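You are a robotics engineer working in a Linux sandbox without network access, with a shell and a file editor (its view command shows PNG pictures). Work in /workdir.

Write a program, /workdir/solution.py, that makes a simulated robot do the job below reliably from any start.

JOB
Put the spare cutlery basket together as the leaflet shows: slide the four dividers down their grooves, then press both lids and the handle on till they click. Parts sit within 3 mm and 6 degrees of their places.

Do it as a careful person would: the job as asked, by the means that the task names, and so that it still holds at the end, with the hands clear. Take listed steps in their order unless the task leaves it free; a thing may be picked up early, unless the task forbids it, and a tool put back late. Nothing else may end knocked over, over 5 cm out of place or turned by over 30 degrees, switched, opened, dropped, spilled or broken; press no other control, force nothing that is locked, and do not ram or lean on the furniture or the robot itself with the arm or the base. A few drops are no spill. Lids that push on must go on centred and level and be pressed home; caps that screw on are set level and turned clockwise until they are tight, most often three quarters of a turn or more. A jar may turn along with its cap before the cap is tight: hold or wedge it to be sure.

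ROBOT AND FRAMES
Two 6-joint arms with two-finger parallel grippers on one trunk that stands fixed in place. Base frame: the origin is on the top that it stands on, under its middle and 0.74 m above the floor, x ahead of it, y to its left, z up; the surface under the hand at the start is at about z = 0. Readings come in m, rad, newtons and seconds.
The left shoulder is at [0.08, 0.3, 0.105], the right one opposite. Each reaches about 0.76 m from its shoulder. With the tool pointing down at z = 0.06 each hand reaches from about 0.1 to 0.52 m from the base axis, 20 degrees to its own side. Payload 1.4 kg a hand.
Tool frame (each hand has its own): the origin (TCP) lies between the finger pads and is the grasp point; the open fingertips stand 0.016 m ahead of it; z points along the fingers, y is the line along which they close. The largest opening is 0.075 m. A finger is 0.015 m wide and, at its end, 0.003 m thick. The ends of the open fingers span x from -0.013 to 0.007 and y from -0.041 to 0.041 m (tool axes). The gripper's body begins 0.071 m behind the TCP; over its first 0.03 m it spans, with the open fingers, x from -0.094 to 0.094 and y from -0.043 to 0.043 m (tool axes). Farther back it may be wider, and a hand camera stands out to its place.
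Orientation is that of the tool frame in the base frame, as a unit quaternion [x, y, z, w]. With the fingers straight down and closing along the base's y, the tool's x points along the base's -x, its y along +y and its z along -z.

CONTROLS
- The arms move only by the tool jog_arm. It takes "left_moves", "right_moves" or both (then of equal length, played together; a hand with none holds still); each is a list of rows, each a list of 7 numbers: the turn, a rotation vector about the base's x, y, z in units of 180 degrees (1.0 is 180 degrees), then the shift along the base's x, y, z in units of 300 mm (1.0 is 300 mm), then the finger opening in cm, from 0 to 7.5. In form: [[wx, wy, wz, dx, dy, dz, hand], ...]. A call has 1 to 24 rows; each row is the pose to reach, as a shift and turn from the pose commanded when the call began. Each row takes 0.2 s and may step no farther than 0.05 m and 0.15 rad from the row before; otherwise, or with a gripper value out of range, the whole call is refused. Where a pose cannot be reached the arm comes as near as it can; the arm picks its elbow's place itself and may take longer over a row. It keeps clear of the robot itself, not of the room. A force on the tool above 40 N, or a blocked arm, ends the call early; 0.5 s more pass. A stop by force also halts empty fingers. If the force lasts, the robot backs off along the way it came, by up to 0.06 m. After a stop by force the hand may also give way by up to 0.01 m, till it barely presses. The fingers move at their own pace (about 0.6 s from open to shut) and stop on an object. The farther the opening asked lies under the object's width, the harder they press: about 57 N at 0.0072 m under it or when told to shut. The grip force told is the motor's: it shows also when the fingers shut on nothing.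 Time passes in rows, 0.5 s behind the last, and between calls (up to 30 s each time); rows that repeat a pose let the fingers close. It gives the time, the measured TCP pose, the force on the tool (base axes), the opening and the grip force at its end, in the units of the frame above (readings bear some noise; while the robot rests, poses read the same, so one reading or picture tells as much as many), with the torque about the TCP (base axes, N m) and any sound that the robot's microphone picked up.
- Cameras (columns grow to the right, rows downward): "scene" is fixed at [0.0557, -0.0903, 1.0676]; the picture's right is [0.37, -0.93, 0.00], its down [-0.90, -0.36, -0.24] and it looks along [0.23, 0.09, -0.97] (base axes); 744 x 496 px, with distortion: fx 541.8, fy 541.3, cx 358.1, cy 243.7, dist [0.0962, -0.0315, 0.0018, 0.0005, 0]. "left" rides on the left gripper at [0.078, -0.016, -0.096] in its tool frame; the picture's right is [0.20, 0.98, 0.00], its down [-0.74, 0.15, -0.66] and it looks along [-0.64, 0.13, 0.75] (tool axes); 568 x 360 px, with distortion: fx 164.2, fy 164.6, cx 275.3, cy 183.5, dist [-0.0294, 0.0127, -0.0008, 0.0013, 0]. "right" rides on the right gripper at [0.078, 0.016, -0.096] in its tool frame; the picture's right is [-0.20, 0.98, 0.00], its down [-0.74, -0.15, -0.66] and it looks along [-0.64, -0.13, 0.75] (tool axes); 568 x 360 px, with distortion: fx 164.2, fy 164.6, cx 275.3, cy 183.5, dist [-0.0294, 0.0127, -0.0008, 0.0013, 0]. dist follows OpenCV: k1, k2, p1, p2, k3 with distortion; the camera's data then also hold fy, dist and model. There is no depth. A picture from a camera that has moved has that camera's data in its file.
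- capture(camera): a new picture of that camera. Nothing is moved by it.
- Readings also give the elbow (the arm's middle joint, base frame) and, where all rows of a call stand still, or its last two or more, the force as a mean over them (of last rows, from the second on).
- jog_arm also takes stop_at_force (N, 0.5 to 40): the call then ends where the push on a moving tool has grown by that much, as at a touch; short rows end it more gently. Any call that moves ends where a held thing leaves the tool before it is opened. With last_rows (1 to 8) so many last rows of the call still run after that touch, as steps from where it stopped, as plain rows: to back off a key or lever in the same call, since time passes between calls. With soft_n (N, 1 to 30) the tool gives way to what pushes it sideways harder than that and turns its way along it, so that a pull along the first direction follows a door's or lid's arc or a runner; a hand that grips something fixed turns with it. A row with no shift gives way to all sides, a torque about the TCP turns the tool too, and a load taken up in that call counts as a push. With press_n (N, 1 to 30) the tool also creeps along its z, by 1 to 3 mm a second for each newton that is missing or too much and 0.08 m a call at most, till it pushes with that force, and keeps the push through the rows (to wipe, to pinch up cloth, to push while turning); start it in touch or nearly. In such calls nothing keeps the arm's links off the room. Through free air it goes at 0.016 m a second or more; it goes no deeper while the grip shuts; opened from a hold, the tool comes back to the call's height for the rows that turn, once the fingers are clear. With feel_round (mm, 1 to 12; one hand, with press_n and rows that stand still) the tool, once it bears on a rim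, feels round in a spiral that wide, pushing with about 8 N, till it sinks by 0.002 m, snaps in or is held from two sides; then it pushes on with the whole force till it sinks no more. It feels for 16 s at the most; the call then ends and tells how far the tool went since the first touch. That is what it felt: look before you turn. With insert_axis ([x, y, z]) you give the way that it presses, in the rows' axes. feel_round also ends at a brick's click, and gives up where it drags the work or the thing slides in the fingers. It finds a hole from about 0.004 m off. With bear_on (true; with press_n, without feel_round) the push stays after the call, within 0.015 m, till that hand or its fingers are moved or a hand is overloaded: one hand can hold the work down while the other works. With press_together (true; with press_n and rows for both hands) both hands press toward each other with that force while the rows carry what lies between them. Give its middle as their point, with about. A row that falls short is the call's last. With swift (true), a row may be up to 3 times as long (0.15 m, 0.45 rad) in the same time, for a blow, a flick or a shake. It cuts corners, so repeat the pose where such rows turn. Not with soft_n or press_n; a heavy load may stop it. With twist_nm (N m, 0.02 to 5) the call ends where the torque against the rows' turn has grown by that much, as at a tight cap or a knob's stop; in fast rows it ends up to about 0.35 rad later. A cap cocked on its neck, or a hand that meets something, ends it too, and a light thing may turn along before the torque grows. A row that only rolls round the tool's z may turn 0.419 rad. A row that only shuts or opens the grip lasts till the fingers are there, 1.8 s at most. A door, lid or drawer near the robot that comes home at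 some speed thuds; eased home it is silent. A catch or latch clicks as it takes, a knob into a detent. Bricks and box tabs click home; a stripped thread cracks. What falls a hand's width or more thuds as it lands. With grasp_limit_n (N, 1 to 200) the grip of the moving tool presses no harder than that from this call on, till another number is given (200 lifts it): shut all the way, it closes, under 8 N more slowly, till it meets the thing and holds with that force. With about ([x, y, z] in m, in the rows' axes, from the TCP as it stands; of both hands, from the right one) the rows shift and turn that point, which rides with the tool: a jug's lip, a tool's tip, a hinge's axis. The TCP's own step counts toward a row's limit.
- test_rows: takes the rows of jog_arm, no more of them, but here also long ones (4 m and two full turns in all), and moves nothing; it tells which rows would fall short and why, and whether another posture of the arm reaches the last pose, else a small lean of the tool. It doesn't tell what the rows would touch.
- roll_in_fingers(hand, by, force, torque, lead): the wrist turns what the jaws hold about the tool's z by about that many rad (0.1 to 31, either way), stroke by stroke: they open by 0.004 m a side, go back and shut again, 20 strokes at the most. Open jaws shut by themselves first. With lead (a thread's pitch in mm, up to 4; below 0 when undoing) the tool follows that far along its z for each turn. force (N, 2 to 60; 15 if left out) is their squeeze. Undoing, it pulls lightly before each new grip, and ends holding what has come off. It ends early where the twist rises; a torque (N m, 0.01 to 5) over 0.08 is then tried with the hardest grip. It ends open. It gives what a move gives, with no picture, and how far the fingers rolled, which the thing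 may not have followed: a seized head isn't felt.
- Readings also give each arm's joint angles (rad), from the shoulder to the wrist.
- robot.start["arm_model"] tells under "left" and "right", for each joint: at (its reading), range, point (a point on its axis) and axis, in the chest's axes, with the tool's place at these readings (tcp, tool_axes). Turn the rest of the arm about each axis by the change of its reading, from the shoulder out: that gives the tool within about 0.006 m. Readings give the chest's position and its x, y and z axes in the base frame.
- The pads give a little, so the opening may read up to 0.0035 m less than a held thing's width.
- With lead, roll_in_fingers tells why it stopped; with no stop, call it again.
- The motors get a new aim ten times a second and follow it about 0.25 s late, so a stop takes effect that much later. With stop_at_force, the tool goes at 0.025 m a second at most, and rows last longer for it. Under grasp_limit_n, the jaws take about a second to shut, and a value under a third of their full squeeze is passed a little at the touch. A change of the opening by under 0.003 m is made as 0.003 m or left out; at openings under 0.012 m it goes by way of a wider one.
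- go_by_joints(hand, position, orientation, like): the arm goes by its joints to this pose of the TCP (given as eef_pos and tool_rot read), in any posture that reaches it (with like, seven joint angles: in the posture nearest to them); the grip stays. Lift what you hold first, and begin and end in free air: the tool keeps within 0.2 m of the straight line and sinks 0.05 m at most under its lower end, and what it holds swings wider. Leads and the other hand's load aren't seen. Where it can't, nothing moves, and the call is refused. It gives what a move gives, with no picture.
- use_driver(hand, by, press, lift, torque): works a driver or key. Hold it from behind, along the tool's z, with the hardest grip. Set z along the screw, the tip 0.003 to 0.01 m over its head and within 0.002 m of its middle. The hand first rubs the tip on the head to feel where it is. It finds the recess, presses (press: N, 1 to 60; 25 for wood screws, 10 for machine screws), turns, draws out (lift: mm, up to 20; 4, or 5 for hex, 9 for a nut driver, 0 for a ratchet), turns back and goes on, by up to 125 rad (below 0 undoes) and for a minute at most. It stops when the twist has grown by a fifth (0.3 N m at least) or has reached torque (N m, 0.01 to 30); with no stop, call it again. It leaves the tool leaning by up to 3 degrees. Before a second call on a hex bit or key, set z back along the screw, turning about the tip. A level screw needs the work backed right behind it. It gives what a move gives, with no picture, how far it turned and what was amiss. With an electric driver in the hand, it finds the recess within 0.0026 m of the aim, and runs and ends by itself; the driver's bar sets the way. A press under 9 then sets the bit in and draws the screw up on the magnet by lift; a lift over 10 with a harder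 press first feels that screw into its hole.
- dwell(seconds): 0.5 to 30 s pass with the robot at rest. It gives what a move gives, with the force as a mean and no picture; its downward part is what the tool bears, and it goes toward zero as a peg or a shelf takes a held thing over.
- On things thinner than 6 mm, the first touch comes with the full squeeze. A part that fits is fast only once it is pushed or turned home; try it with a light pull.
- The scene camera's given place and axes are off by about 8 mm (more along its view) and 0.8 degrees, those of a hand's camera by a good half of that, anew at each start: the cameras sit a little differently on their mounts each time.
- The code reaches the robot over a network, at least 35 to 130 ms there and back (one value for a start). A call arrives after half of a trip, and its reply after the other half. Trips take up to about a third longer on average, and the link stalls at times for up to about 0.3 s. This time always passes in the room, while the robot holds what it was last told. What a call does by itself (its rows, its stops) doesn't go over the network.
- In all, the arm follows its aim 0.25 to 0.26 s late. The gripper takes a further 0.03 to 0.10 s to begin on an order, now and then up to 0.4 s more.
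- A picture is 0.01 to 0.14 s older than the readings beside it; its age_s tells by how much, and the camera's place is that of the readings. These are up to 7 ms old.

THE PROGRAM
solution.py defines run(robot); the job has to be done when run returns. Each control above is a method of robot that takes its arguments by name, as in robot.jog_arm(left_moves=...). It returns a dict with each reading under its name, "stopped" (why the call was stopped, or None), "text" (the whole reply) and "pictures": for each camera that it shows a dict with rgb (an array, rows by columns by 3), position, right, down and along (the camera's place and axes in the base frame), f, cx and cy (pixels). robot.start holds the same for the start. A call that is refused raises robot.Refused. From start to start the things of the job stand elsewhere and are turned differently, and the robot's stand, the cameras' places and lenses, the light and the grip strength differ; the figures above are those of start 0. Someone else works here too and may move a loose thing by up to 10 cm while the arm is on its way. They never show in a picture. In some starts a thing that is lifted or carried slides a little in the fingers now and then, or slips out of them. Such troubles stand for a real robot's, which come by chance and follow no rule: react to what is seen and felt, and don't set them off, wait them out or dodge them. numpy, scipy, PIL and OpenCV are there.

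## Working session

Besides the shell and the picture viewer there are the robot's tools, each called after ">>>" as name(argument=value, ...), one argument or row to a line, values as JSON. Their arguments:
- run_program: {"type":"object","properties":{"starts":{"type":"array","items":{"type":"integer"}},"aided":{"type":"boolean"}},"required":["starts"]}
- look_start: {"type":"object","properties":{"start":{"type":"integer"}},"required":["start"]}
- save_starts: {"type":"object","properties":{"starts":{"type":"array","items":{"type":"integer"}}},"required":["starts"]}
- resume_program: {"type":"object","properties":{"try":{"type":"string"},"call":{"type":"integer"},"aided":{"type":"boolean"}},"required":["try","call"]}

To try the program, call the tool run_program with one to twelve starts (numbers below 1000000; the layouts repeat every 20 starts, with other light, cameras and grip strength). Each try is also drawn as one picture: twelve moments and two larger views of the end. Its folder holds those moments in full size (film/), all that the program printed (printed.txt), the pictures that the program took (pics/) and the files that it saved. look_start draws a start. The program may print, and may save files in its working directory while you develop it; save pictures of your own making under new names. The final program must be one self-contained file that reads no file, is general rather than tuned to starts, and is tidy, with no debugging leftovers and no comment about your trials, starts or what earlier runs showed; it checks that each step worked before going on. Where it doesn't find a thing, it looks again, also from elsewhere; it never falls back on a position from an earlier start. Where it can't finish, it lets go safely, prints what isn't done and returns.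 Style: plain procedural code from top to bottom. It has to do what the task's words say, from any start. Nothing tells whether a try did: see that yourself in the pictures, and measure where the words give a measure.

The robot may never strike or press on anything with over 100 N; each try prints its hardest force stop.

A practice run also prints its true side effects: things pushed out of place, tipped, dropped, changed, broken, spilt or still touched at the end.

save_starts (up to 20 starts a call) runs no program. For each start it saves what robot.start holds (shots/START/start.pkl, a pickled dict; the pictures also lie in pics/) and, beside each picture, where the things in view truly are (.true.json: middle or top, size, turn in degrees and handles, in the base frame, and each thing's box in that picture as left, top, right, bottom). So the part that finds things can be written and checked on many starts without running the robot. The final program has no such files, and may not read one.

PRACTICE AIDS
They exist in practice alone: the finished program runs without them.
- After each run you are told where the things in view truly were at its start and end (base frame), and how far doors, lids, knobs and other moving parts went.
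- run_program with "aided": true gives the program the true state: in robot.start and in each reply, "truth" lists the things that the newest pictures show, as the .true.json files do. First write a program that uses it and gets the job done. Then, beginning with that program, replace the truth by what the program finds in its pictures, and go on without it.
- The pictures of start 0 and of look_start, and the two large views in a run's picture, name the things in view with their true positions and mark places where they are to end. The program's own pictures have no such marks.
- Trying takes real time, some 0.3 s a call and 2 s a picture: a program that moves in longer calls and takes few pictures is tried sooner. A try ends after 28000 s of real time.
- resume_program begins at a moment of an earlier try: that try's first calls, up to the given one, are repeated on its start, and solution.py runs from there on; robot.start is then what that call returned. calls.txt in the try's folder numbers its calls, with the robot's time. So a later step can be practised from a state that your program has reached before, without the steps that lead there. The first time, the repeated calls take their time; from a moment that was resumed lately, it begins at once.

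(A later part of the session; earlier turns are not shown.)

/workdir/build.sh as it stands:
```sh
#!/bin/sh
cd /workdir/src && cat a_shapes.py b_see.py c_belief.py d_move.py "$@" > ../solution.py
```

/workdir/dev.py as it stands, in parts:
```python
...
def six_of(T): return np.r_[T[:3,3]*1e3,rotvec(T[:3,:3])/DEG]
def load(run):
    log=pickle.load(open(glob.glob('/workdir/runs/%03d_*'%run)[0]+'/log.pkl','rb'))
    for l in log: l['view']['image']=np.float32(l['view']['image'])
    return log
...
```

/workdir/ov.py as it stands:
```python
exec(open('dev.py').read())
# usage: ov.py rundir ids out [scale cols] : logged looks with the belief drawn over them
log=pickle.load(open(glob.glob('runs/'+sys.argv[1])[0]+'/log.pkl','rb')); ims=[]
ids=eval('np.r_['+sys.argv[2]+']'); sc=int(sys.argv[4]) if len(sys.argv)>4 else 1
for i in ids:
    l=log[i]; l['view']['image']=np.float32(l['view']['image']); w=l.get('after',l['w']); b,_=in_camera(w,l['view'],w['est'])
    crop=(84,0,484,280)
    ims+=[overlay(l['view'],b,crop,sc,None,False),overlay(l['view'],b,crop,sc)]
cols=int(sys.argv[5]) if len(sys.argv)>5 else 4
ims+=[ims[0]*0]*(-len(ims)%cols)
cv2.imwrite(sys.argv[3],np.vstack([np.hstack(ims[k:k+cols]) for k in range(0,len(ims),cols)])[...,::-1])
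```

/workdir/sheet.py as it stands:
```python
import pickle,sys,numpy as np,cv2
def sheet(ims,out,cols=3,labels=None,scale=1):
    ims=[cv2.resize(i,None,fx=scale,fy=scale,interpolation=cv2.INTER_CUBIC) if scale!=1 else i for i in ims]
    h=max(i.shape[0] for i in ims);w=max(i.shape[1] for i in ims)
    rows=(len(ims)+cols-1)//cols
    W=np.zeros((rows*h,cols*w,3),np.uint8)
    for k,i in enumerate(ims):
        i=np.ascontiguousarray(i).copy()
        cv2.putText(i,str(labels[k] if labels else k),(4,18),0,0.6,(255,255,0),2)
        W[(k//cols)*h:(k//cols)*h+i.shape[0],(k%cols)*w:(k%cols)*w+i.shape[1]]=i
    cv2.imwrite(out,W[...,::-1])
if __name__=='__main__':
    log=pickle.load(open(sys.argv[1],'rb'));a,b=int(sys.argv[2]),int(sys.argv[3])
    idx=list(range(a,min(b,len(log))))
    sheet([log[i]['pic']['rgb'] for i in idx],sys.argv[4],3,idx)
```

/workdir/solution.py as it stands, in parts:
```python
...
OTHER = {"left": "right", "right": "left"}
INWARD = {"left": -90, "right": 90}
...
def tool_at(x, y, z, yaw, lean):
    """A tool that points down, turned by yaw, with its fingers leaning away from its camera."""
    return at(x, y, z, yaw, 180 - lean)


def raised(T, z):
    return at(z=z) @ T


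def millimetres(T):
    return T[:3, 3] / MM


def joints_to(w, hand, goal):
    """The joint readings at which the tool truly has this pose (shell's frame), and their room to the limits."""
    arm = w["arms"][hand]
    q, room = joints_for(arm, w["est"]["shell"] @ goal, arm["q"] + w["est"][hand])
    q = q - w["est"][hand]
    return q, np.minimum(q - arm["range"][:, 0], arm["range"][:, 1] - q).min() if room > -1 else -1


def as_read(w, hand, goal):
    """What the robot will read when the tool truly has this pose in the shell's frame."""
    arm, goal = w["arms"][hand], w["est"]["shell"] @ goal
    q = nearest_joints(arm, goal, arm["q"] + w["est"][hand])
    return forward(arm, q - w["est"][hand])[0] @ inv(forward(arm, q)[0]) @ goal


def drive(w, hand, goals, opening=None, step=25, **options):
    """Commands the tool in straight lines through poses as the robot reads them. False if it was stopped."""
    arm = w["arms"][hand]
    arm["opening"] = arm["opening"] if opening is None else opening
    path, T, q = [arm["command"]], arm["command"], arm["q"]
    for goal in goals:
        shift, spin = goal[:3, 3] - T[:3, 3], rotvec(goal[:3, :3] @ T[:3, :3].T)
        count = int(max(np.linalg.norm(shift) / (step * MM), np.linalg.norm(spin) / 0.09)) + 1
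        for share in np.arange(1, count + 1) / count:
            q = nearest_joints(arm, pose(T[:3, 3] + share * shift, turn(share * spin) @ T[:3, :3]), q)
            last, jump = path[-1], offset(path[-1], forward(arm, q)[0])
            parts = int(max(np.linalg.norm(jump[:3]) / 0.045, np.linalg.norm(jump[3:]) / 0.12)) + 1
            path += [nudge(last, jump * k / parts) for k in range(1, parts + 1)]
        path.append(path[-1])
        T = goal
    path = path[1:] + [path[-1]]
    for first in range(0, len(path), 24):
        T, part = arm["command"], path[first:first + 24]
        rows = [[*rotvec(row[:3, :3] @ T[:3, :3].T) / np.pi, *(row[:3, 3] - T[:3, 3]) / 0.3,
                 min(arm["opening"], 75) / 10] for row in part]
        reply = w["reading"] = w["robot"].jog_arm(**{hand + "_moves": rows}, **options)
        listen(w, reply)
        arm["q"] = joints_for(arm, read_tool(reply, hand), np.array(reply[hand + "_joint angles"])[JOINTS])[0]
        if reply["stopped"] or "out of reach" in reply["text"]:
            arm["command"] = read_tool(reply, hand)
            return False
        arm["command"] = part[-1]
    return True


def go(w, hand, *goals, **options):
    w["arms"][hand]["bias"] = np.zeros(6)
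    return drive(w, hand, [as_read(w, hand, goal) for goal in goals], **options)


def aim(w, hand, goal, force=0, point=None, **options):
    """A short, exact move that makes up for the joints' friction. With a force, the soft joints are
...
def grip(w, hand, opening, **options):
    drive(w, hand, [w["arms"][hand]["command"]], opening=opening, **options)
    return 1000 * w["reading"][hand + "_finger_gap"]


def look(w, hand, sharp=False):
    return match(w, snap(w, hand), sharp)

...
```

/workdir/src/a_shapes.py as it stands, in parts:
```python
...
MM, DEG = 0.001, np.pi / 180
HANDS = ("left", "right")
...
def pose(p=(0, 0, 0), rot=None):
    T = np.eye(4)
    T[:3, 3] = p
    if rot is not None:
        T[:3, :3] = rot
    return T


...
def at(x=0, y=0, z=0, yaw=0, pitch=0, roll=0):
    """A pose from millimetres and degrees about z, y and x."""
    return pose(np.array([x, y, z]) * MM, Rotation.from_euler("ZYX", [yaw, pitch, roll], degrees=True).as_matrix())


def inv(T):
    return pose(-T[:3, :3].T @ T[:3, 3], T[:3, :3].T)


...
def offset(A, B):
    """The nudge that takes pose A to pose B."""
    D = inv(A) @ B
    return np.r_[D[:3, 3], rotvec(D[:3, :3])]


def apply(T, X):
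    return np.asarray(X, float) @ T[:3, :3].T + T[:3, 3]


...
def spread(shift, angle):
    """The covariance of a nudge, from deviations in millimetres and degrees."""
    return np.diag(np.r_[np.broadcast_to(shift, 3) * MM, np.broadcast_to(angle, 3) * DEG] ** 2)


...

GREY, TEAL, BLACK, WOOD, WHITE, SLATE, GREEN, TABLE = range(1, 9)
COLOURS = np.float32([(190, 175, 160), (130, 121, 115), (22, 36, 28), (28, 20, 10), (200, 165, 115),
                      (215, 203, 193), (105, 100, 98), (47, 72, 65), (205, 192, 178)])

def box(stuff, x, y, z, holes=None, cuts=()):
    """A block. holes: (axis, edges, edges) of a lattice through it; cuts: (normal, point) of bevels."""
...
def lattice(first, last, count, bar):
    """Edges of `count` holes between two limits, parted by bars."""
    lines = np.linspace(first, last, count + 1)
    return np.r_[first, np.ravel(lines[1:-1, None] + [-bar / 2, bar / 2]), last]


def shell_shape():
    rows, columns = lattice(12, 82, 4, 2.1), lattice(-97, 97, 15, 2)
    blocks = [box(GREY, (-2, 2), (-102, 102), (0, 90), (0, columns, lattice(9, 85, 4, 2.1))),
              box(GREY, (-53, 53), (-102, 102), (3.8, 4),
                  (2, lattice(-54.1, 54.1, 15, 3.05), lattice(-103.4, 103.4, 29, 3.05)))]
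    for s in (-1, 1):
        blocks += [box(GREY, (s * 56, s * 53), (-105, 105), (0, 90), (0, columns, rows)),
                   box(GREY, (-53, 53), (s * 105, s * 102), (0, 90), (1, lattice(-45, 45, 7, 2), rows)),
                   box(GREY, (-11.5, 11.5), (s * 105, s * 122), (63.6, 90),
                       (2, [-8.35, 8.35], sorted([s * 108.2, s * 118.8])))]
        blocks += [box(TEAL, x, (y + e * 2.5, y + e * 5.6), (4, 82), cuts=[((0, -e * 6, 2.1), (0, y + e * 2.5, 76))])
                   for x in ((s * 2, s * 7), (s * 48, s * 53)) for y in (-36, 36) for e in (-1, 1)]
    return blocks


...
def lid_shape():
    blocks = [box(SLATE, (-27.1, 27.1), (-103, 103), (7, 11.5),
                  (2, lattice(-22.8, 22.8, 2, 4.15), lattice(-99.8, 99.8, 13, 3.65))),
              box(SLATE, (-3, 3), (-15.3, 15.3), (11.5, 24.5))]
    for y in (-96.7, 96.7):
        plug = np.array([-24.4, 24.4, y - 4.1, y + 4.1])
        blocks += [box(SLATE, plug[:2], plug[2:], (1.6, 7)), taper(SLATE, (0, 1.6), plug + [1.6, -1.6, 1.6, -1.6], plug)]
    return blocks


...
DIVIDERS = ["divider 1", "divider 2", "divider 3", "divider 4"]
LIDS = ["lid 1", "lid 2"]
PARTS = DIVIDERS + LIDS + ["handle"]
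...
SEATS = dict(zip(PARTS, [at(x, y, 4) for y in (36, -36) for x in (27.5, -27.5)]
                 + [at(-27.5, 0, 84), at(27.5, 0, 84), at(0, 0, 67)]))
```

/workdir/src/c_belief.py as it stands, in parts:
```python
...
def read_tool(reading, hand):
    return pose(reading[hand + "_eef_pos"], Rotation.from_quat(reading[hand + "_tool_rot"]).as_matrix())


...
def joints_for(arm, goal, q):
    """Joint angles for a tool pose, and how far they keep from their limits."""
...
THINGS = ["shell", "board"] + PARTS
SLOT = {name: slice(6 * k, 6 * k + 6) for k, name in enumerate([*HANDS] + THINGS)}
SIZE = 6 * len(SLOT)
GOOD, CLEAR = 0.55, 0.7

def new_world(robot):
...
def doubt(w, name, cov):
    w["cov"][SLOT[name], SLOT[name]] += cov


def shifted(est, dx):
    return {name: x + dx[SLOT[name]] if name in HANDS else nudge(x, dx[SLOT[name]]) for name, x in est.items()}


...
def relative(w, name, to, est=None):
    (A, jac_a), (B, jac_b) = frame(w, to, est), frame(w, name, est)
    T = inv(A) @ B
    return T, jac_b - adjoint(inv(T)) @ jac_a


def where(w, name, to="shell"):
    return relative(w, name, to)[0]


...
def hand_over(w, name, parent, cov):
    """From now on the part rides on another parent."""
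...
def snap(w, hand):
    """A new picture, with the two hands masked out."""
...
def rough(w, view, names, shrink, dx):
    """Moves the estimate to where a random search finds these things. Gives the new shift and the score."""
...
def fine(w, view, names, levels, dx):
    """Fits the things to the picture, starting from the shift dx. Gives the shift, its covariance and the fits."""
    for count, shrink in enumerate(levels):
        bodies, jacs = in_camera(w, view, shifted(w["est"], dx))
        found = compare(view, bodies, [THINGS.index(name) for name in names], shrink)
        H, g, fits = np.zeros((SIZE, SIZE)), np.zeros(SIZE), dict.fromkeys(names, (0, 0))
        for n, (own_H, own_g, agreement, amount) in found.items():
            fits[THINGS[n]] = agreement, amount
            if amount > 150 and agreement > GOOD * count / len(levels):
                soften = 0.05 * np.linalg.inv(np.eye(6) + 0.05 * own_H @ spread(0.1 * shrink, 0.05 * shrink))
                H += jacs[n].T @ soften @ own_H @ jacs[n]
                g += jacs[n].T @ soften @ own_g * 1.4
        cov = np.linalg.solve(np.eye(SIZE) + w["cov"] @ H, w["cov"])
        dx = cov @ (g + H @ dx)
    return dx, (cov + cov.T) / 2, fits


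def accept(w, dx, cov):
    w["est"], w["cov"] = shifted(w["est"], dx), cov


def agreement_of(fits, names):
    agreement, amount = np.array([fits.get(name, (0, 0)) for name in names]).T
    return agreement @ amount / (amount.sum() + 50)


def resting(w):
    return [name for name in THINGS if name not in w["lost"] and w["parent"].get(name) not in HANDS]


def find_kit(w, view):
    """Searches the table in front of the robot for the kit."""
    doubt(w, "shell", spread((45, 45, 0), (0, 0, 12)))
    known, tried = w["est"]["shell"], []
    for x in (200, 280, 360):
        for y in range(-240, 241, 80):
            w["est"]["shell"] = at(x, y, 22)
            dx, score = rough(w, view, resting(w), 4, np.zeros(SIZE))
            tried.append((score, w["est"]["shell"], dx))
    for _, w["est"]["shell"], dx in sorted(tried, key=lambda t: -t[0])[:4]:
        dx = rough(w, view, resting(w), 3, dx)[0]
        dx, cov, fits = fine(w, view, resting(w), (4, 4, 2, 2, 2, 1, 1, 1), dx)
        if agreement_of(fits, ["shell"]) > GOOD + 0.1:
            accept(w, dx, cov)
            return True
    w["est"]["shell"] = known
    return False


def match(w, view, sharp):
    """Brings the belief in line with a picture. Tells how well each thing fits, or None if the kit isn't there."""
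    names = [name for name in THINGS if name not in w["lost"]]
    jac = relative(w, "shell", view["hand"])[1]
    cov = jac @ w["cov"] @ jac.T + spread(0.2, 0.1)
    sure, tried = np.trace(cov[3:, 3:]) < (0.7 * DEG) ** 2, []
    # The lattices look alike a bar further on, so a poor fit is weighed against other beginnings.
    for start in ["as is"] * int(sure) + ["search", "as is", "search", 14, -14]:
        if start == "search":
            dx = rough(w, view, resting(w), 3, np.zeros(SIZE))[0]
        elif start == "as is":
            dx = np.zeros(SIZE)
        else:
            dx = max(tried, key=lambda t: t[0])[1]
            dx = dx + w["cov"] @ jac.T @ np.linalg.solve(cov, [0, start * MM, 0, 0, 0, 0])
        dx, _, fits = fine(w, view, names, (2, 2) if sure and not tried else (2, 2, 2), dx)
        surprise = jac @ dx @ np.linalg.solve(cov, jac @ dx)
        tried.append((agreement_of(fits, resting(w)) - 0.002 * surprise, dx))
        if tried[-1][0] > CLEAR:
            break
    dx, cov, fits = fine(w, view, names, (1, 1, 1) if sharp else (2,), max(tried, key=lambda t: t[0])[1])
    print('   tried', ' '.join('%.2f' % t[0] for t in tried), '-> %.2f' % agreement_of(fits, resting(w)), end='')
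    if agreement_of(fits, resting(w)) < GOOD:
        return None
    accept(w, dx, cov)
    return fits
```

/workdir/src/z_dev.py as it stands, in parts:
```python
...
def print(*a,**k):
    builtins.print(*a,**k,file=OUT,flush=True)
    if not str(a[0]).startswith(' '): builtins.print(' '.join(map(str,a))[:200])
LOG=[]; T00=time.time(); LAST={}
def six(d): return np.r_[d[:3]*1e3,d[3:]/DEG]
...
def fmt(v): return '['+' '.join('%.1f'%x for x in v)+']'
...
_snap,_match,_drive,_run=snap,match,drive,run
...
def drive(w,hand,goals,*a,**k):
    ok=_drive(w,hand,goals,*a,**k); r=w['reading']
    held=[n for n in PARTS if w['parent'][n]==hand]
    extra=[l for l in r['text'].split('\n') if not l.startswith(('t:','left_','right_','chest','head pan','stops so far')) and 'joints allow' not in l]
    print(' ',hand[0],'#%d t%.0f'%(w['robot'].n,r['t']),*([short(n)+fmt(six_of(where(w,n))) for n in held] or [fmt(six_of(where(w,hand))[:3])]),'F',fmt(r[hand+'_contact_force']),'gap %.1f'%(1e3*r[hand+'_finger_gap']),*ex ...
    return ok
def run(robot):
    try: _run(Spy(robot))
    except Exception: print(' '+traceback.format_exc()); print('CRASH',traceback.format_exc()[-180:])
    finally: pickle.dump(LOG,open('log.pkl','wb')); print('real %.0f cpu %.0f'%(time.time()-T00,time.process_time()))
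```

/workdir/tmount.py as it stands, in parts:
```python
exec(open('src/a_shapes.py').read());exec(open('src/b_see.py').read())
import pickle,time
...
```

```bash
cd /workdir; cat > t1.py <<'EOF'
exec(open('dev.py').read())
S=pickle.load(open('set1.pkl','rb'))
for s in S:
    if s['tag'] not in('3:9','3:36','3:38','8:12','3:27','3:68'): continue
    view=dict(s['view'],image=np.float32(s['view']['image'])); h=view['hand']
    for lv in(4,2,1):
        w=copy.deepcopy(s['w']); ref=where(w,h); doubt(w,h,np.eye(6)*(.8*DEG)**2)
        dx,cov,fits=fine(w,view,THINGS,(lv,)*8,np.zeros(SIZE)); T=relative(w,h,'shell',shifted(w['est'],dx))[0]
        print(s['tag'],lv,six_of(T@inv(ref))[3:],(T[:3,3]-ref[:3,3])*1e3,' '.join('%s:%.2f/%d'%(n[0]+n[-1],*f) for n,f in fits.items() if f[1]>150))
EOF
python t1.py; python ov.py 011_start3 "36" v/a.png 2 1
```

```text
3:9 4 [-1.05  0.22 -0.46] [-0.83  3.95  5.98] sl:0.69/4380 bd:0.74/984 d1:0.90/876 l1:0.94/196 l2:0.91/224 he:0.84/588
3:9 2 [-0.12  0.45 -0.05] [0.63 0.39 2.4 ] sl:0.53/8308 bd:0.65/1186 d1:0.90/1404 l1:0.84/354 l2:0.87/388 he:0.89/592
3:9 1 [ 0.   -0.02  0.01] [-0.06 -0.03 -0.03] sl:0.71/14043 bd:0.79/1511 d1:0.89/1926 l1:0.88/679 l2:0.88/711 he:0.75/602
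3:27 4 [-0.4  -0.18  0.11] [-0.55  0.45  0.51] sl:0.70/656 bd:0.84/1824 d3:0.82/724 d4:0.74/400 he:0.93/1864
3:27 2 [-0.07 -0.01  0.05] [-0.02  0.06  0.08] sl:0.45/1164 bd:0.88/2076 d3:0.83/1116 d4:0.75/650 l2:0.86/194 he:0.93/1820
3:27 1 [ 0.02  0.35 -0.01] [0.34 0.05 0.28] sl:0.64/1949 bd:0.79/2378 d1:0.59/184 d3:0.91/1525 d4:0.83/918 l2:0.84/294 he:0.80/1848
3:36 4 [-1.08  0.28  0.44] [-0.06  3.4   8.01] sl:0.66/4428 bd:0.50/656 d1:0.96/256 d3:0.71/1172
3:36 2 [-0.41  0.11 -0.07] [-0.41  1.37  2.78] sl:0.56/8928 bd:0.65/738 d1:0.93/314 d3:0.86/1698 l2:0.90/220
3:36 1 [-0.05 -0.18  0.07] [-0.61  0.02 -0.24] sl:0.81/14038 bd:0.85/1054 d1:0.78/364 d3:0.87/2353 l2:0.84/415
3:38 4 [-0.96 -0.61  0.13] [-1.25  4.08  9.97] sl:0.68/4284 bd:0.45/632 d1:0.97/224 d3:0.67/1160
3:38 2 [-0.56  0.25 -0.2 ] [0.16 1.45 2.5 ] sl:0.55/8566 bd:0.64/730 d1:0.93/290 d3:0.88/1704 l2:0.90/242
3:38 1 [-0.03 -0.05 -0.  ] [-0.21  0.04 -0.06] sl:0.82/13653 bd:0.83/933 d1:0.78/330 d3:0.87/2362 l2:0.87/426
3:68 4 [ 0.2  -0.3   0.47] [-0.87  5.63 -0.17] sl:0.84/920 bd:0.87/1580 l2:0.88/4096
3:68 2 [0.18 0.87 0.9 ] [ 3.01  2.79 -3.04] sl:0.70/1638 bd:0.77/1782 l2:0.91/5326
3:68 1 [ 0.29 -0.25 -0.74] [-1.35 -4.85  0.46] sl:0.71/2838 bd:0.75/1871 l2:0.90/5969
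8:12 4 [-0.77  0.3  -0.2 ] [0.32 1.46 4.07] sl:0.69/5444 bd:0.58/592 d1:0.77/1500
8:12 2 [-0.29  0.01 -0.07] [0.06 0.71 1.04] sl:0.65/10540 bd:0.55/616 d1:0.91/2130
8:12 1 [ 0.01 -0.17  0.09] [-0.61 -0.1  -0.17] sl:0.82/16324 bd:0.65/918 d1:0.90/2898
```

View /workdir/v/a.png

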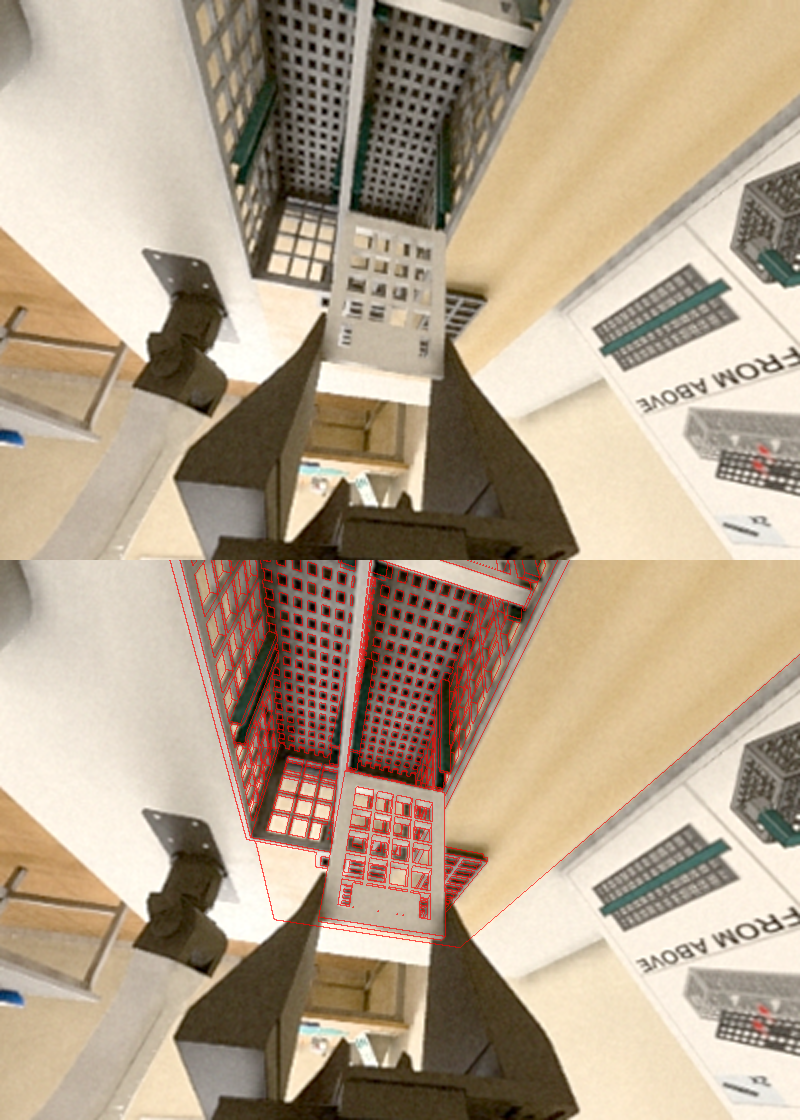

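```bash
cd /workdir; python - <<'EOF'
s=open('src/a_shapes.py').read()
s=s.replace("GREY, TEAL, BLACK, WOOD, WHITE, SLATE, GREEN, TABLE = range(1, 9)","GREY, TEAL, BLACK, WOOD, WHITE, SLATE, GREEN, FLOOR, SHADE, INNER = range(1, 11)")
s=s.replace("(47, 72, 65), (205, 192, 178)])","(47, 72, 65), (115, 110, 108), (30, 24, 20), (105, 98, 92)])")
s=s.replace("blocks = [box(GREY, (-2, 2)","blocks = [box(INNER, (-2, 2)").replace("box(GREY, (-53, 53), (-102, 102), (3.8, 4),","box(FLOOR, (-53, 53), (-102, 102), (3.8, 4),")
s=s.replace("lattice(-103.4, 103.4, 29, 3.05)))]","lattice(-103.4, 103.4, 29, 3.05))),\n              box(SHADE, (-53, 53), (-102, 102), (0, 3.7))]")
open('src/a_shapes.py','w').write(s)
EOF
python t1.py | grep -v " 1 \["; python basin.py h3,f222,f11  > o2.txt & python basin.py h4,f444,f22,f11  > o3.txt; wait; cat o2.txt o3.txt
```

```text
3:9 4 [-0.9   0.1  -0.26] [-0.27  2.02  4.13] sl:0.84/4516 bd:0.75/968 d1:0.94/876 l1:0.94/204 l2:0.88/228 he:0.91/588
3:9 2 [-0.16  0.01 -0.04] [0.23 0.39 1.1 ] sl:0.76/8640 bd:0.67/1180 d1:0.94/1410 l1:0.86/342 l2:0.86/390 he:0.88/594
3:27 4 [-0.38 -0.2   0.06] [-0.6   0.46  0.42] sl:0.75/656 bd:0.84/1816 d3:0.81/728 d4:0.73/396 he:0.93/1868
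3:27 2 [-0.   -0.03  0.02] [-0.05  0.   -0.07] sl:0.71/1162 bd:0.88/2086 d3:0.83/1118 d4:0.76/652 l2:0.86/192 he:0.93/1822
3:36 4 [-0.71  0.02 -0.08] [0.16 2.15 4.37] sl:0.87/4544 bd:0.51/644 d1:0.97/264 d3:0.73/1168
3:36 2 [-0.15 -0.25  0.05] [-0.77  0.54  0.94] sl:0.84/9086 bd:0.63/790 d1:0.93/320 d3:0.90/1698 l2:0.88/218
3:38 4 [-0.65 -0.02 -0.17] [0.26 2.33 4.76] sl:0.87/4404 bd:0.49/644 d1:0.97/236 d3:0.71/1164
3:38 2 [-0.23 -0.06 -0.12] [-0.12  0.8   1.29] sl:0.82/8782 bd:0.61/746 d1:0.95/288 d3:0.91/1704 l2:0.89/238
3:68 4 [ 0.23 -0.3   0.51] [-0.86  5.74 -0.21] sl:0.84/924 bd:0.87/1572 l2:0.88/4096
3:68 2 [0.18 0.83 0.94] [ 2.79  3.2  -3.06] sl:0.77/1628 bd:0.76/1778 l2:0.91/5326
8:12 4 [-0.52  0.23 -0.2 ] [0.17 0.48 1.83] sl:0.88/5576 bd:0.56/596 d1:0.79/1484
8:12 2 [-0.01 -0.18  0.11] [-0.51  0.17  0.46] sl:0.83/10684 bd:0.58/632 d1:0.93/2144
h3,f222,f11 6/68 bad 2.1s 3:68(13>2,0.76) 3:68(15>2,0.74) 3:69(6>3,0.57) 3:94(7>4,0.50) 8:2(5>2,0.77) 8:2(8>2,0.78)
h4,f444,f22,f11 1/68 bad 2.3s 3:94(3>16,0.67)
```

```bash
cd /workdir; python - <<'EOF'
s=open('src/c_belief.py').read()
a=s.index('def match(')
s=s[:a]+'''def in_sight(w, view, name):
    """How unsure a thing's pose in this camera is."""
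    jac = relative(w, name, view["hand"])[1]
    return jac, jac @ w["cov"] @ jac.T + spread(0.2, 0.1)


def match(w, view):
    """Brings the belief in line with a picture. Tells how well each thing fits, or None if the kit isn't there."""
    names = [name for name in THINGS if name not in w["lost"]]
    jac, cov = in_sight(w, view, "shell")
    sure, tried = np.trace(cov[3:, 3:]) < (0.7 * DEG) ** 2, []
    # The lattices look alike a bar further on, so a middling fit is weighed against other beginnings.
    for start in ["as is"] * int(sure) + ["coarse search", "search", 15, -15]:
        dx = np.zeros(SIZE)
        if start == "coarse search":
            dx = fine(w, view, resting(w), (4, 4, 4), rough(w, view, resting(w), 4, dx)[0])[0]
        elif start == "search":
            dx = rough(w, view, resting(w), 3, dx)[0]
        elif start != "as is":
            dx = max(tried, key=lambda t: t[0])[1] + w["cov"] @ jac.T @ np.linalg.solve(cov, [0, start * MM, 0, 0, 0, 0])
        dx, _, fits = fine(w, view, names, (2, 2), dx)
        tried.append((agreement_of(fits, resting(w)) - 0.001 * jac @ dx @ np.linalg.solve(cov, jac @ dx), dx))
        if tried[-1][0] > CLEAR + 0.05 * (not sure):
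            break
    dx, cov, fits = fine(w, view, names, (1, 1, 1), max(tried, key=lambda t: t[0])[1])
    print('   tried', ' '.join('%.2f' % t[0] for t in tried), '-> %.2f' % agreement_of(fits, resting(w)), end='')
    if agreement_of(fits, resting(w)) < GOOD:
        doubt(w, view["hand"], np.eye(6) * (0.4 * DEG) ** 2)
        return None
    accept(w, dx, cov)
    return fits


def refit(w, view, name, cov):
    """Searches round a part's believed pose, as far as cov says. Keeps the result if the part fits well."""
    before = w["cov"].copy()
    doubt(w, name, cov)
    for shrink in (3, 2):
        dx = rough(w, view, [name], shrink, np.zeros(SIZE))[0]
        dx, after, fits = fine(w, view, [name], (2, 2, 2, 1, 1, 1), dx)
        print('   refit', name, '%.2f/%d' % fits[name], fmt(six(dx[SLOT[name]])))
        if fits[name][0] > CLEAR and fits[name][1] > 150:
            accept(w, dx, after)
            return True
    w["cov"] = before
    return False
'''
s=s.replace('GOOD, CLEAR = 0.55, 0.7','GOOD, CLEAR = 0.6, 0.73')
s=s.replace("if amount > 150 and agreement > GOOD * count / len(levels):","if amount > 150 and agreement > 0.55 * count / len(levels):")
s=s.replace('agreement_of(fits, ["shell"]) > GOOD + 0.1','agreement_of(fits, ["shell"]) > GOOD + 0.05')
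open('src/c_belief.py','w').write(s)

s=open('src/a_shapes.py').read()
s=s.replace('''(-27.1, 27.1), (-103, 103), (7, 11.5),
                  (2, lattice(-22.8, 22.8, 2, 4.15), lattice(-99.8, 99.8, 13, 3.65))),''','''(-27.3, 27.3), (-103.7, 103.7), (7, 11.5),
                  (2, lattice(-22.95, 22.95, 2, 4.15), lattice(-100.5, 100.5, 13, 3.65))),''')
s=s.replace('at(-27.5, 0, 84), at(27.5, 0, 84), at(0, 0, 67)','at(-27.5, 0, 83.4), at(27.5, 0, 83.4), at(0, 0, 68)')
open('src/a_shapes.py','w').write(s)

s=open('src/d_move.py').read()
s=s.replace('''        if reply["stopped"] or "out of reach" in reply["text"]:
            arm["command"] = read_tool(reply, hand)
            return False
        arm["command"] = part[-1]
    return True
''','''        tool, force = read_tool(reply, hand), np.array(reply[hand + "_contact_force"])
        # After a stop, or when the hand stands free far from its aim, the robot's command isn't the one sent.
        astray = np.linalg.norm(force) < 4 and np.linalg.norm(offset(tool, part[-1]) * [1, 1, 1, 0.2, 0.2, 0.2]) > 0.016
        if reply["stopped"] or astray or "out of reach" in reply["text"]:
            arm["command"], arm["bias"] = tool, np.zeros(6)
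            return False
        arm["command"] = part[-1]
    return True
''')
s=s.replace('''def look(w, hand, sharp=False):
    return match(w, snap(w, hand), sharp)''','''def look(w, hand):
    return match(w, snap(w, hand))''')
s=s.replace('''    w["arms"][hand]["bias"] = np.zeros(6)
    return drive(w, hand, [as_read(w, hand, goal) for goal in goals], **options)''','''    arm = w["arms"][hand]
    arm["bias"] = np.zeros(6)
    done = drive(w, hand, [as_read(w, hand, goal) for goal in goals], **options)
    tool = read_tool(w["reading"], hand)
    if np.linalg.norm(w["reading"][hand + "_contact_force"]) < 4 and np.linalg.norm(offset(tool, arm["command"])[:3]) > 0.007:
        arm["command"] = tool
    return done''')
open('src/d_move.py','w').write(s)
EOF
cat > src/e_job.py <<'EOF'

# ---------------------------------------------------------------- the job

# For each kind of part: the hand that takes it, where, how wide it is there and how hard it is held; its poses
# on the seat (from above) while it is lined up and while it enters; the height its foot must have got below.
DIVIDER = dict(hand="left", holds=[(0, 0, 75)], lean=25, opening=66, width=49, squeeze=25, feet=[(-24, 0, 0), (24, 0, 0)],
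               hover=[at(z=96), at(z=89)], entry=[at(z=84), at(z=79), at(z=73), at(z=64)], entered=74)
LID = dict(hand="right", holds=[(0, 0, 30.5)], lean=15, opening=30, width=5, squeeze=200, feet=[(0, -97, 0), (0, 97, 0)],
           hover=[at(y=2.5, z=20, roll=1.7), at(y=2.5, z=12.5, roll=1.7)],
           entry=[at(y=2.5, z=9, roll=1.7), at(y=2.5, z=5.5, roll=1.7), at(y=-0.8, z=5, roll=1.7),
                  at(y=-0.8, z=2.5, roll=0.5), at(y=-0.3, z=-1)], entered=88)
HANDLE = dict(hand="left", holds=[(0, 10, 101), (0, 25, 100.5), (0, 40, 99.5)], lean=25, opening=45, width=18, squeeze=200,
              feet=[(0, -113, 0), (0, 113, 0)], hover=[at(z=33), at(z=25)], entry=[at(z=21), at(z=17), at(z=12), at(z=6)],
              entered=82)
KINDS = {**dict.fromkeys(DIVIDERS, DIVIDER), **dict.fromkeys(LIDS, LID), "handle": HANDLE}


class Setback(Exception):
    """A step didn't come off; the part is looked for and taken anew."""


def begin(robot):
    w = new_world(robot)
    for hand in HANDS:
        x, y, _ = millimetres(w["arms"][hand]["command"])
        side = 1 if hand == "left" else -1
        drive(w, hand, [tool_at(x, y, 145, 0, 8), tool_at(x, y, 200, 0, 25), tool_at(300, side * 200, 230, -side * 55, 30)])
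    print(' kit', find_kit(w, snap(w, "left")), six_of(w['est']['shell']))
    look(w, "right")
    return w


def travel(w, hand, goal, **options):
    here = where(w, hand)
    if not go(w, hand, *[raised(T, max(0, 135 - millimetres(T)[2])) for T in (here, goal)], goal, **options):
        go(w, hand, goal)


def park(w, hand):
    side = 1 if hand == "left" else -1
    travel(w, hand, tool_at(0, side * 310, 180, -side * 60, 30), opening=75)


def choose_hold(w, name):
    kind, tried = KINDS[name], []
    hand = kind["hand"]
    for number, place in enumerate(kind["holds"]):
        for lean in range(10, 46, 3):
            hold = tool_at(*place, INWARD[hand], lean)
            stops = [where(w, name), raised(where(w, name), 25), SEATS[name] @ kind["hover"][0], SEATS[name] @ kind["entry"][-1]]
            room = min(joints_to(w, hand, T @ hold)[1] for T in stops)
            tried.append((min(room, 0.15) - abs(lean - kind["lean"]) * 0.002 - 0.01 * number, place, lean, room, hold))
    best = max(tried, key=lambda t: t[0])
    print(' ', name, 'lean', best[1:4])
    return best[4]


def see_part(w, hand, name):
    """Looks at a part that is to be taken."""
    view = snap(w, hand)
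    fits = match(w, view)
    if not fits or fits[name][0] < CLEAR and not refit(w, view, name, spread((4, 4, 0.5), 4)):
        raise Setback("it isn't where it was")


def fetch(w, name):
    kind = KINDS[name]
    hand, hold = kind["hand"], choose_hold(w, name)
    travel(w, hand, raised(where(w, name) @ hold, 50), opening=kind["opening"])
    for height in (22, 0, 0):
        see_part(w, hand, name)
        aim(w, hand, raised(where(w, name) @ hold, height))
    if abs(grip(w, hand, 0, grasp_limit_n=kind["squeeze"]) - kind["width"]) > 3:
        raise Setback("the fingers missed it")
    hand_over(w, name, hand, spread((1.5, 0.7, 0.5), 1))


def check(w, name, hand=None):
    """Looks at a part in the fingers, and finds it again if it has slid. False if the kit wasn't made out."""
    holder = w["parent"][name]
    if abs(1000 * w["reading"][holder + "_finger_gap"] - KINDS[name]["width"]) > 3:
        raise Setback("it slipped out of the fingers")
    view = snap(w, hand or holder)
    fits = match(w, view)
    if not fits or fits[name][0] < CLEAR + 0.04:
        if not (refit(w, view, name, spread(1.5, 2)) or refit(w, view, name, spread(6, 9))):
            print("UNSEEN", name, view["hand"])
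            return False
    return bool(fits)


def steer(w, name, goal, **options):
    """Brings the held part to a pose."""
    hand = w["parent"][name]
    return aim(w, hand, goal @ where(w, hand, name), **options)


def carry(w, name):
    hand, seat = w["parent"][name], SEATS[name]
    y = millimetres(where(w, name))[1]
    go(w, hand, raised(where(w, hand), 32), step=12)
    check(w, name)
    if name in DIVIDERS:
        legs = [[at(-15, y, 32), at(-15, min(y, 230), 50), at(-15, 170, 104)], [raised(seat, 104)]]
    elif name in LIDS:
        legs = [[raised(where(w, name), 88), at(30, -130, 120)], [raised(seat, 35)]]
    else:
        legs = [[at(110, 120, 70)], [at(110, 40, 112), at(0, 0, 112)]]
    for leg in legs:
        go(w, hand, *[T @ where(w, hand, name) for T in leg])
        if leg is legs[-1] and name == "handle":
            travel(w, "right", tool_at(-40, -130, 135, 45, 30))
            check(w, name, "right")
        check(w, name)


def check_all(w, name):
    return all([check(w, name)] + ([check(w, name, "right")] if name == "handle" else []))


def enter(w, name):
    """Lines the held part up over its seat and lowers it in; if it catches on the rim, it tries a little aside."""
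    kind, seat = KINDS[name], SEATS[name]
    for x, y in ((0, 0), (0, 0), (0.8, 0), (-0.8, 0), (0, 1), (0, -1), (0, 0)):
        steer(w, name, seat @ at(x, y) @ kind["hover"][0])
        check_all(w, name)
        goal = seat @ at(x, y) @ kind["hover"][1]
        for _ in range(6):
            steer(w, name, goal)
            seen = check_all(w, name)
            miss = apply(where(w, name), np.array(kind["feet"]) * MM) - apply(goal, np.array(kind["feet"]) * MM)
            if seen and np.abs(miss * [1, 0.7, 0.4]).max() < 0.7 * MM:
                break
        for T in kind["entry"]:
            steer(w, name, seat @ at(x, y) @ T)
            if millimetres(where(w, name))[2] > millimetres(seat @ T)[2] + 6:
                break
        seen = check_all(w, name)
        feet = (apply(where(w, name), np.array(kind["feet"]) * MM) - apply(seat, np.array(kind["feet"]) * MM)) / MM
        if seen and (feet[:, 2] + millimetres(seat)[2]).max() < kind["entered"] and np.abs(feet[:, :2]).max() < 3:
            return
        print("CAUGHT", name, feet.round(1).tolist())
        go(w, w["parent"][name], raised(where(w, w["parent"][name]), max(0, 96 - millimetres(where(w, name))[2])), step=8)
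    raise Setback("it wouldn't go in")


def let_go(w, name, opening):
    hand = w["parent"][name]
    hand_over(w, name, "shell", spread(0.5, 0.5))
    grip(w, hand, opening)
    go(w, hand, raised(where(w, hand), 30))


def slide_home(w, name):
    hand = w["parent"][name]
    for z in (50, 34):
        steer(w, name, raised(SEATS[name], z))
    let_go(w, name, 60)
    w["est"][name] = SEATS[name]
    doubt(w, name, spread((0.5, 0.5, 2), 0.5))
    look(w, hand)


def press_home(w, name):
    hand, seat = w["parent"][name], SEATS[name]
    goal, before = seat @ where(w, hand, name), w["snaps"]
    for force in (6, 11, 16, 21, 26, 30, 34):
        aim(w, hand, goal, force, seat[:3, 3])
        if w["snaps"] > before:
            break
    aim(w, hand, goal, 1)
    doubt(w, hand, np.eye(6) * (0.3 * DEG) ** 2)
    check_all(w, name)
    print(' ', name, 'snaps', w["snaps"] - before, force)
    if w["snaps"] == before:
        print('NO SNAP', name)
    let_go(w, name, KINDS[name]["opening"])
    look(w, hand)


def run(robot):
    w = begin(robot)
    try:
        for name in PARTS:
            if name in ("divider 1", "lid 1", "handle"):
                park(w, OTHER[KINDS[name]["hand"]])
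            fetch(w, name)
            check(w, name)
            carry(w, name)
            enter(w, name)
            (slide_home if name in DIVIDERS else press_home)(w, name)
            doubt(w, "board", spread((0.4, 0.4, 0), (0, 0, 0.1)))
            print(' ', name, 'at', six_of(where(w, name)))
        print("done")
    except Setback as setback:
        print("SETBACK", name, setback)
        look(w, KINDS[name]["hand"])
        for hand in HANDS:
            side = 1 if hand == "left" else -1
            travel(w, hand, tool_at(30, side * 200, 210, -side * 55, 30))
            look(w, hand)
EOF
python - <<'EOF'
s=open('/workdir/src/z_dev.py').read()
s=s.replace("    ok=_drive(w,hand,goals,*a,**k); r=w['reading']\n","    ok=_drive(w,hand,goals,*a,**k); r=w['reading']; arm=w['arms'][hand]\n    MOVES.append(dict(h=hand,cmd=joints_for(arm,arm['command'],arm['q'])[0],q=arm['q'],raw=r[hand+'_joint angles'],F=r[hand+'_contact_force'],call=w['robot'].n))\n")
s=s.replace("LOG=[];","LOG=[]; MOVES=[];").replace("pickle.dump(LOG,open('log.pkl','wb'));","pickle.dump(LOG,open('log.pkl','wb')); pickle.dump(MOVES,open('moves.pkl','wb'));")
open('/workdir/src/z_dev.py','w').write(s)
EOF
./build.sh e_job.py z_dev.py; python -c "import solution"; df -h /workdir | tail -1; du -sh runs/011_start3
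```

```text
/dev/vda        252G  2.0G   80G   3% /
121M	runs/011_start3
```

>>> run_program(
  starts=[8,5,7,0,1,2],
  aided=true,
)

```text
start 8: the program ran to its end; ended at 646 s after 315 calls; force stops 0; side effects: none; picture: runs/012_start8/film.png
truly, at the start (base frame, m): basket divider middle [0.343, 0.085, 0.061], turned -90.0 degrees; basket divider middle [0.343, 0.14, 0.061], turned -90.0 degrees; basket divider middle [0.343, 0.195, 0.061], turned -90.0 degrees; basket divider middle [0.343, 0.25, 0.061], turned -90.0 degrees; grid lid middle [0.328, -0.395, 0.035], turned -90.0 degrees; grid lid middle [0.418, -0.395, 0.035], turned -90.0 degrees; bow handle middle [0.438, 0.125, 0.073], turned -90.0 degrees; basket kit board middle [0.363, -0.115, 0.022], turned -90.0 degrees; basket shell middle [0.293, -0.115, 0.067], turned -90.0 degrees; basket leaflet middle [0.638, -0.115, 0.133], turned -90.0 degrees
truly, at the end (base frame, m): basket divider middle [0.266, -0.15, 0.065], turned -90.0 degrees; basket divider middle [0.321, -0.151, 0.065], turned -90.0 degrees; basket divider middle [0.266, -0.078, 0.065], turned -90.0 degrees; basket divider middle [0.322, -0.078, 0.065], turned -90.0 degrees; grid lid middle [0.266, -0.114, 0.118], turned -90.0 degrees; grid lid middle [0.321, -0.115, 0.118], turned -90.0 degrees; bow handle middle [0.293, -0.115, 0.141], turned -90.0 degrees; basket shell middle [0.293, -0.115, 0.067], turned -90.0 degrees; basket kit board middle [0.363, -0.115, 0.022], turned -90.0 degrees; basket leaflet middle [0.638, -0.115, 0.133], turned -90.0 degrees
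CAUGHT lid 1 [[0.4, 2.3, 1.5], [0.2, 2.2, 6.9]]
CAUGHT handle [[0.1, 0.1, 11.4], [-0.4, -0.0, 4.2]]
done
real 1125 cpu 341

start 5: the program ran to its end; ended at 606 s after 284 calls; force stops 0; side effects: none; picture: runs/012_start5/film.png
truly, at the start (base frame, m): basket divider middle [0.343, 0.235, 0.061], turned -90.0 degrees; basket divider middle [0.343, 0.29, 0.061], turned -90.0 degrees; basket divider middle [0.343, 0.345, 0.061], turned -90.0 degrees; basket divider middle [0.343, 0.4, 0.061], turned -90.0 degrees; grid lid middle [0.328, -0.245, 0.035], turned -90.0 degrees; grid lid middle [0.418, -0.245, 0.035], turned -90.0 degrees; bow handle middle [0.445, 0.275, 0.073], turned -90.0 degrees; basket shell middle [0.293, 0.035, 0.067], turned -90.0 degrees; basket kit board middle [0.363, 0.035, 0.022], turned -90.0 degrees; basket leaflet middle [0.641, 0.019, 0.133], turned -90.0 degrees
truly, at the end (base frame, m): basket divider middle [0.266, -0.001, 0.065], turned -90.0 degrees; basket divider middle [0.321, -0.001, 0.065], turned -89.0 degrees; basket divider middle [0.266, 0.071, 0.065], turned -90.0 degrees; basket divider middle [0.321, 0.071, 0.065], turned -90.0 degrees; grid lid middle [0.265, 0.035, 0.118], turned -90.0 degrees; grid lid middle [0.32, 0.035, 0.118], turned -90.0 degrees; bow handle middle [0.293, 0.035, 0.141], turned -90.0 degrees; basket shell middle [0.293, 0.035, 0.067], turned -90.0 degrees; basket kit board middle [0.363, 0.035, 0.022], turned -90.0 degrees; basket leaflet middle [0.641, 0.019, 0.133], turned -90.0 degrees
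UNSEEN handle right
done
real 1043 cpu 308

start 7: the program ran to its end; ended at 339 s after 143 calls; force stops 0; side effects: none; picture: runs/012_start7/film.png
truly, at the start (base frame, m): basket divider middle [0.293, 0.085, 0.061], turned -90.0 degrees; basket divider middle [0.293, 0.14, 0.061], turned -90.0 degrees; basket divider middle [0.293, 0.195, 0.061], turned -90.0 degrees; basket divider middle [0.293, 0.25, 0.061], turned -90.0 degrees; grid lid middle [0.278, -0.395, 0.035], turned -90.0 degrees; grid lid middle [0.368, -0.395, 0.035], turned -90.0 degrees; bow handle middle [0.388, 0.125, 0.073], turned -90.0 degrees; basket leaflet middle [0.595, -0.177, 0.133], turned -88.0 degrees; basket kit board middle [0.313, -0.115, 0.022], turned -90.0 degrees; basket shell middle [0.243, -0.115, 0.067], turned -90.0 degrees
truly, at the end (base frame, m): basket divider middle [0.216, -0.151, 0.065], turned -90.0 degrees; basket divider middle [0.271, -0.151, 0.065], turned -90.0 degrees; basket divider middle [0.217, -0.078, 0.065], turned -90.0 degrees; basket divider middle [0.272, -0.079, 0.065], turned -90.0 degrees; grid lid middle [0.201, -0.401, 0.035], turned -104.0 degrees; grid lid middle [0.368, -0.395, 0.035], turned -90.0 degrees; bow handle middle [0.388, 0.125, 0.073], turned -90.0 degrees; basket shell middle [0.244, -0.115, 0.067], turned -90.0 degrees; basket kit board middle [0.313, -0.115, 0.022], turned -90.0 degrees; basket leaflet middle [0.595, -0.177, 0.133], turned -88.0 degrees
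SETBACK lid 1 it isn't where it was
real 604 cpu 174

start 0: the program ran to its end; ended at 1062 s after 418 calls; force stops 0; side effects: cb handle is still touched; picture: runs/012_start0/film.png
truly, at the start (base frame, m): basket divider middle [0.343, 0.135, 0.061], turned -90.0 degrees; basket divider middle [0.343, 0.19, 0.061], turned -90.0 degrees; basket divider middle [0.343, 0.245, 0.061], turned -90.0 degrees; basket divider middle [0.343, 0.3, 0.061], turned -90.0 degrees; grid lid middle [0.328, -0.345, 0.035], turned -90.0 degrees; grid lid middle [0.418, -0.345, 0.035], turned -90.0 degrees; bow handle middle [0.438, 0.175, 0.073], turned -90.0 degrees; basket shell middle [0.293, -0.065, 0.067], turned -90.0 degrees; basket kit board middle [0.363, -0.065, 0.022], turned -90.0 degrees; basket leaflet middle [0.644, -0.056, 0.133], turned -88.0 degrees
truly, at the end (base frame, m): basket divider middle [0.265, -0.099, 0.076], turned -90.0 degrees; basket divider middle [0.32, -0.1, 0.075], turned -90.0 degrees; basket divider middle [0.266, -0.028, 0.071], turned -90.0 degrees; basket divider middle [0.321, -0.028, 0.07], turned -90.0 degrees; grid lid middle [0.267, -0.06, 0.127], turned -90.0 degrees; grid lid middle [0.322, -0.061, 0.126], turned -91.0 degrees; bow handle middle [0.332, 0.118, 0.179], turned -56.0 degrees; basket shell middle [0.294, -0.064, 0.075], turned -90.0 degrees; basket kit board middle [0.363, -0.065, 0.022], turned -90.0 degrees; basket leaflet middle [0.644, -0.056, 0.133], turned -88.0 degrees
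CAUGHT handle [[2.5, -3.0, 22.2], [0.8, -3.1, 16.7]]
UNSEEN handle left
UNSEEN handle left
CAUGHT handle [[5.0, 2.5, 9.3], [1.3, 2.4, 8.4]]
CAUGHT handle [[0.6, 1.2, 15.1], [-3.7, 1.1, 8.7]]
UNSEEN handle left
CAUGHT handle [[-1.6, 0.3, 22.4], [-0.3, 0.2, 26.8]]
UNSEEN handle left
UNSEEN handle left
UNSEEN handle left
UNSEEN handle left
UNSEEN handle left
UNSEEN handle left
UNSEEN handle left
UNSEEN handle left
CAUGHT handle [[1.8, 2.1, 26.8], [1.0, 2.1, 27.4]]
UNSEEN handle left
UNSEEN handle left
UNSEEN handle left
UNSEEN handle left
UNSEEN handle left
UNSEEN handle left
UNSEEN handle left
UNSEEN handle left
CAUGHT handle [[1.7, -2.7, 22.5], [0.9, -2.7, 26.6]]
UNSEEN handle left
UNSEEN handle left
UNSEEN handle right
UNSEEN handle left
UNSEEN handle left
UNSEEN handle left
UNSEEN handle left
UNSEEN handle left
UNSEEN handle left
CAUGHT handle [[-0.4, 0.4, 22.5], [0.3, 0.3, 26.9]]
SETBACK handle it wouldn't go in
real 1832 cpu 696

start 1: the program ran to its end; ended at 332 s after 151 calls; force stops 0; side effects: none; picture: runs/012_start1/film.png
truly, at the start (base frame, m): basket divider middle [0.343, 0.135, 0.061], turned -90.0 degrees; basket divider middle [0.343, 0.19, 0.061], turned -90.0 degrees; basket divider middle [0.343, 0.245, 0.061], turned -90.0 degrees; basket divider middle [0.343, 0.3, 0.061], turned -90.0 degrees; grid lid middle [0.328, -0.345, 0.035], turned -90.0 degrees; grid lid middle [0.418, -0.345, 0.035], turned -90.0 degrees; bow handle middle [0.438, 0.175, 0.073], turned -90.0 degrees; basket shell middle [0.293, -0.065, 0.067], turned -90.0 degrees; basket kit board middle [0.363, -0.065, 0.022], turned -90.0 degrees; basket leaflet middle [0.648, -0.091, 0.133], turned -89.0 degrees
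truly, at the end (base frame, m): basket divider middle [0.266, -0.1, 0.065], turned -90.0 degrees; basket divider middle [0.321, -0.101, 0.065], turned -90.0 degrees; basket divider middle [0.266, -0.029, 0.065], turned -90.0 degrees; basket divider middle [0.321, -0.028, 0.065], turned -90.0 degrees; grid lid middle [0.257, -0.299, 0.035], turned -88.0 degrees; grid lid middle [0.418, -0.345, 0.035], turned -90.0 degrees; bow handle middle [0.438, 0.175, 0.073], turned -90.0 degrees; basket shell middle [0.294, -0.064, 0.067], turned -90.0 degrees; basket kit board middle [0.363, -0.065, 0.022], turned -90.0 degrees; basket leaflet middle [0.648, -0.091, 0.133], turned -89.0 degrees
SETBACK lid 1 it isn't where it was
real 602 cpu 168

start 2: the program ran to its end; ended at 574 s after 273 calls; force stops 0; side effects: none; picture: runs/012_start2/film.png
truly, at the start (base frame, m): basket divider middle [0.343, 0.135, 0.061], turned -90.0 degrees; basket divider middle [0.343, 0.19, 0.061], turned -90.0 degrees; basket divider middle [0.343, 0.245, 0.061], turned -90.0 degrees; basket divider middle [0.343, 0.3, 0.061], turned -90.0 degrees; grid lid middle [0.328, -0.345, 0.035], turned -90.0 degrees; grid lid middle [0.418, -0.345, 0.035], turned -90.0 degrees; bow handle middle [0.438, 0.175, 0.073], turned -90.0 degrees; basket kit board middle [0.363, -0.065, 0.022], turned -90.0 degrees; basket shell middle [0.293, -0.065, 0.067], turned -90.0 degrees; basket leaflet middle [0.643, -0.152, 0.133], turned -89.0 degrees
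truly, at the end (base frame, m): basket divider middle [0.265, -0.101, 0.065], turned -90.0 degrees; basket divider middle [0.319, -0.101, 0.065], turned -90.0 degrees; basket divider middle [0.266, -0.03, 0.065], turned -90.0 degrees; basket divider middle [0.32, -0.029, 0.065], turned -90.0 degrees; grid lid middle [0.265, -0.065, 0.118], turned -90.0 degrees; grid lid middle [0.32, -0.065, 0.118], turned -90.0 degrees; bow handle middle [0.293, -0.065, 0.141], turned -90.0 degrees; basket shell middle [0.293, -0.065, 0.067], turned -90.0 degrees; basket kit board middle [0.363, -0.065, 0.022], turned -90.0 degrees; basket leaflet middle [0.643, -0.152, 0.133], turned -89.0 degrees
done
real 1001 cpu 290
```

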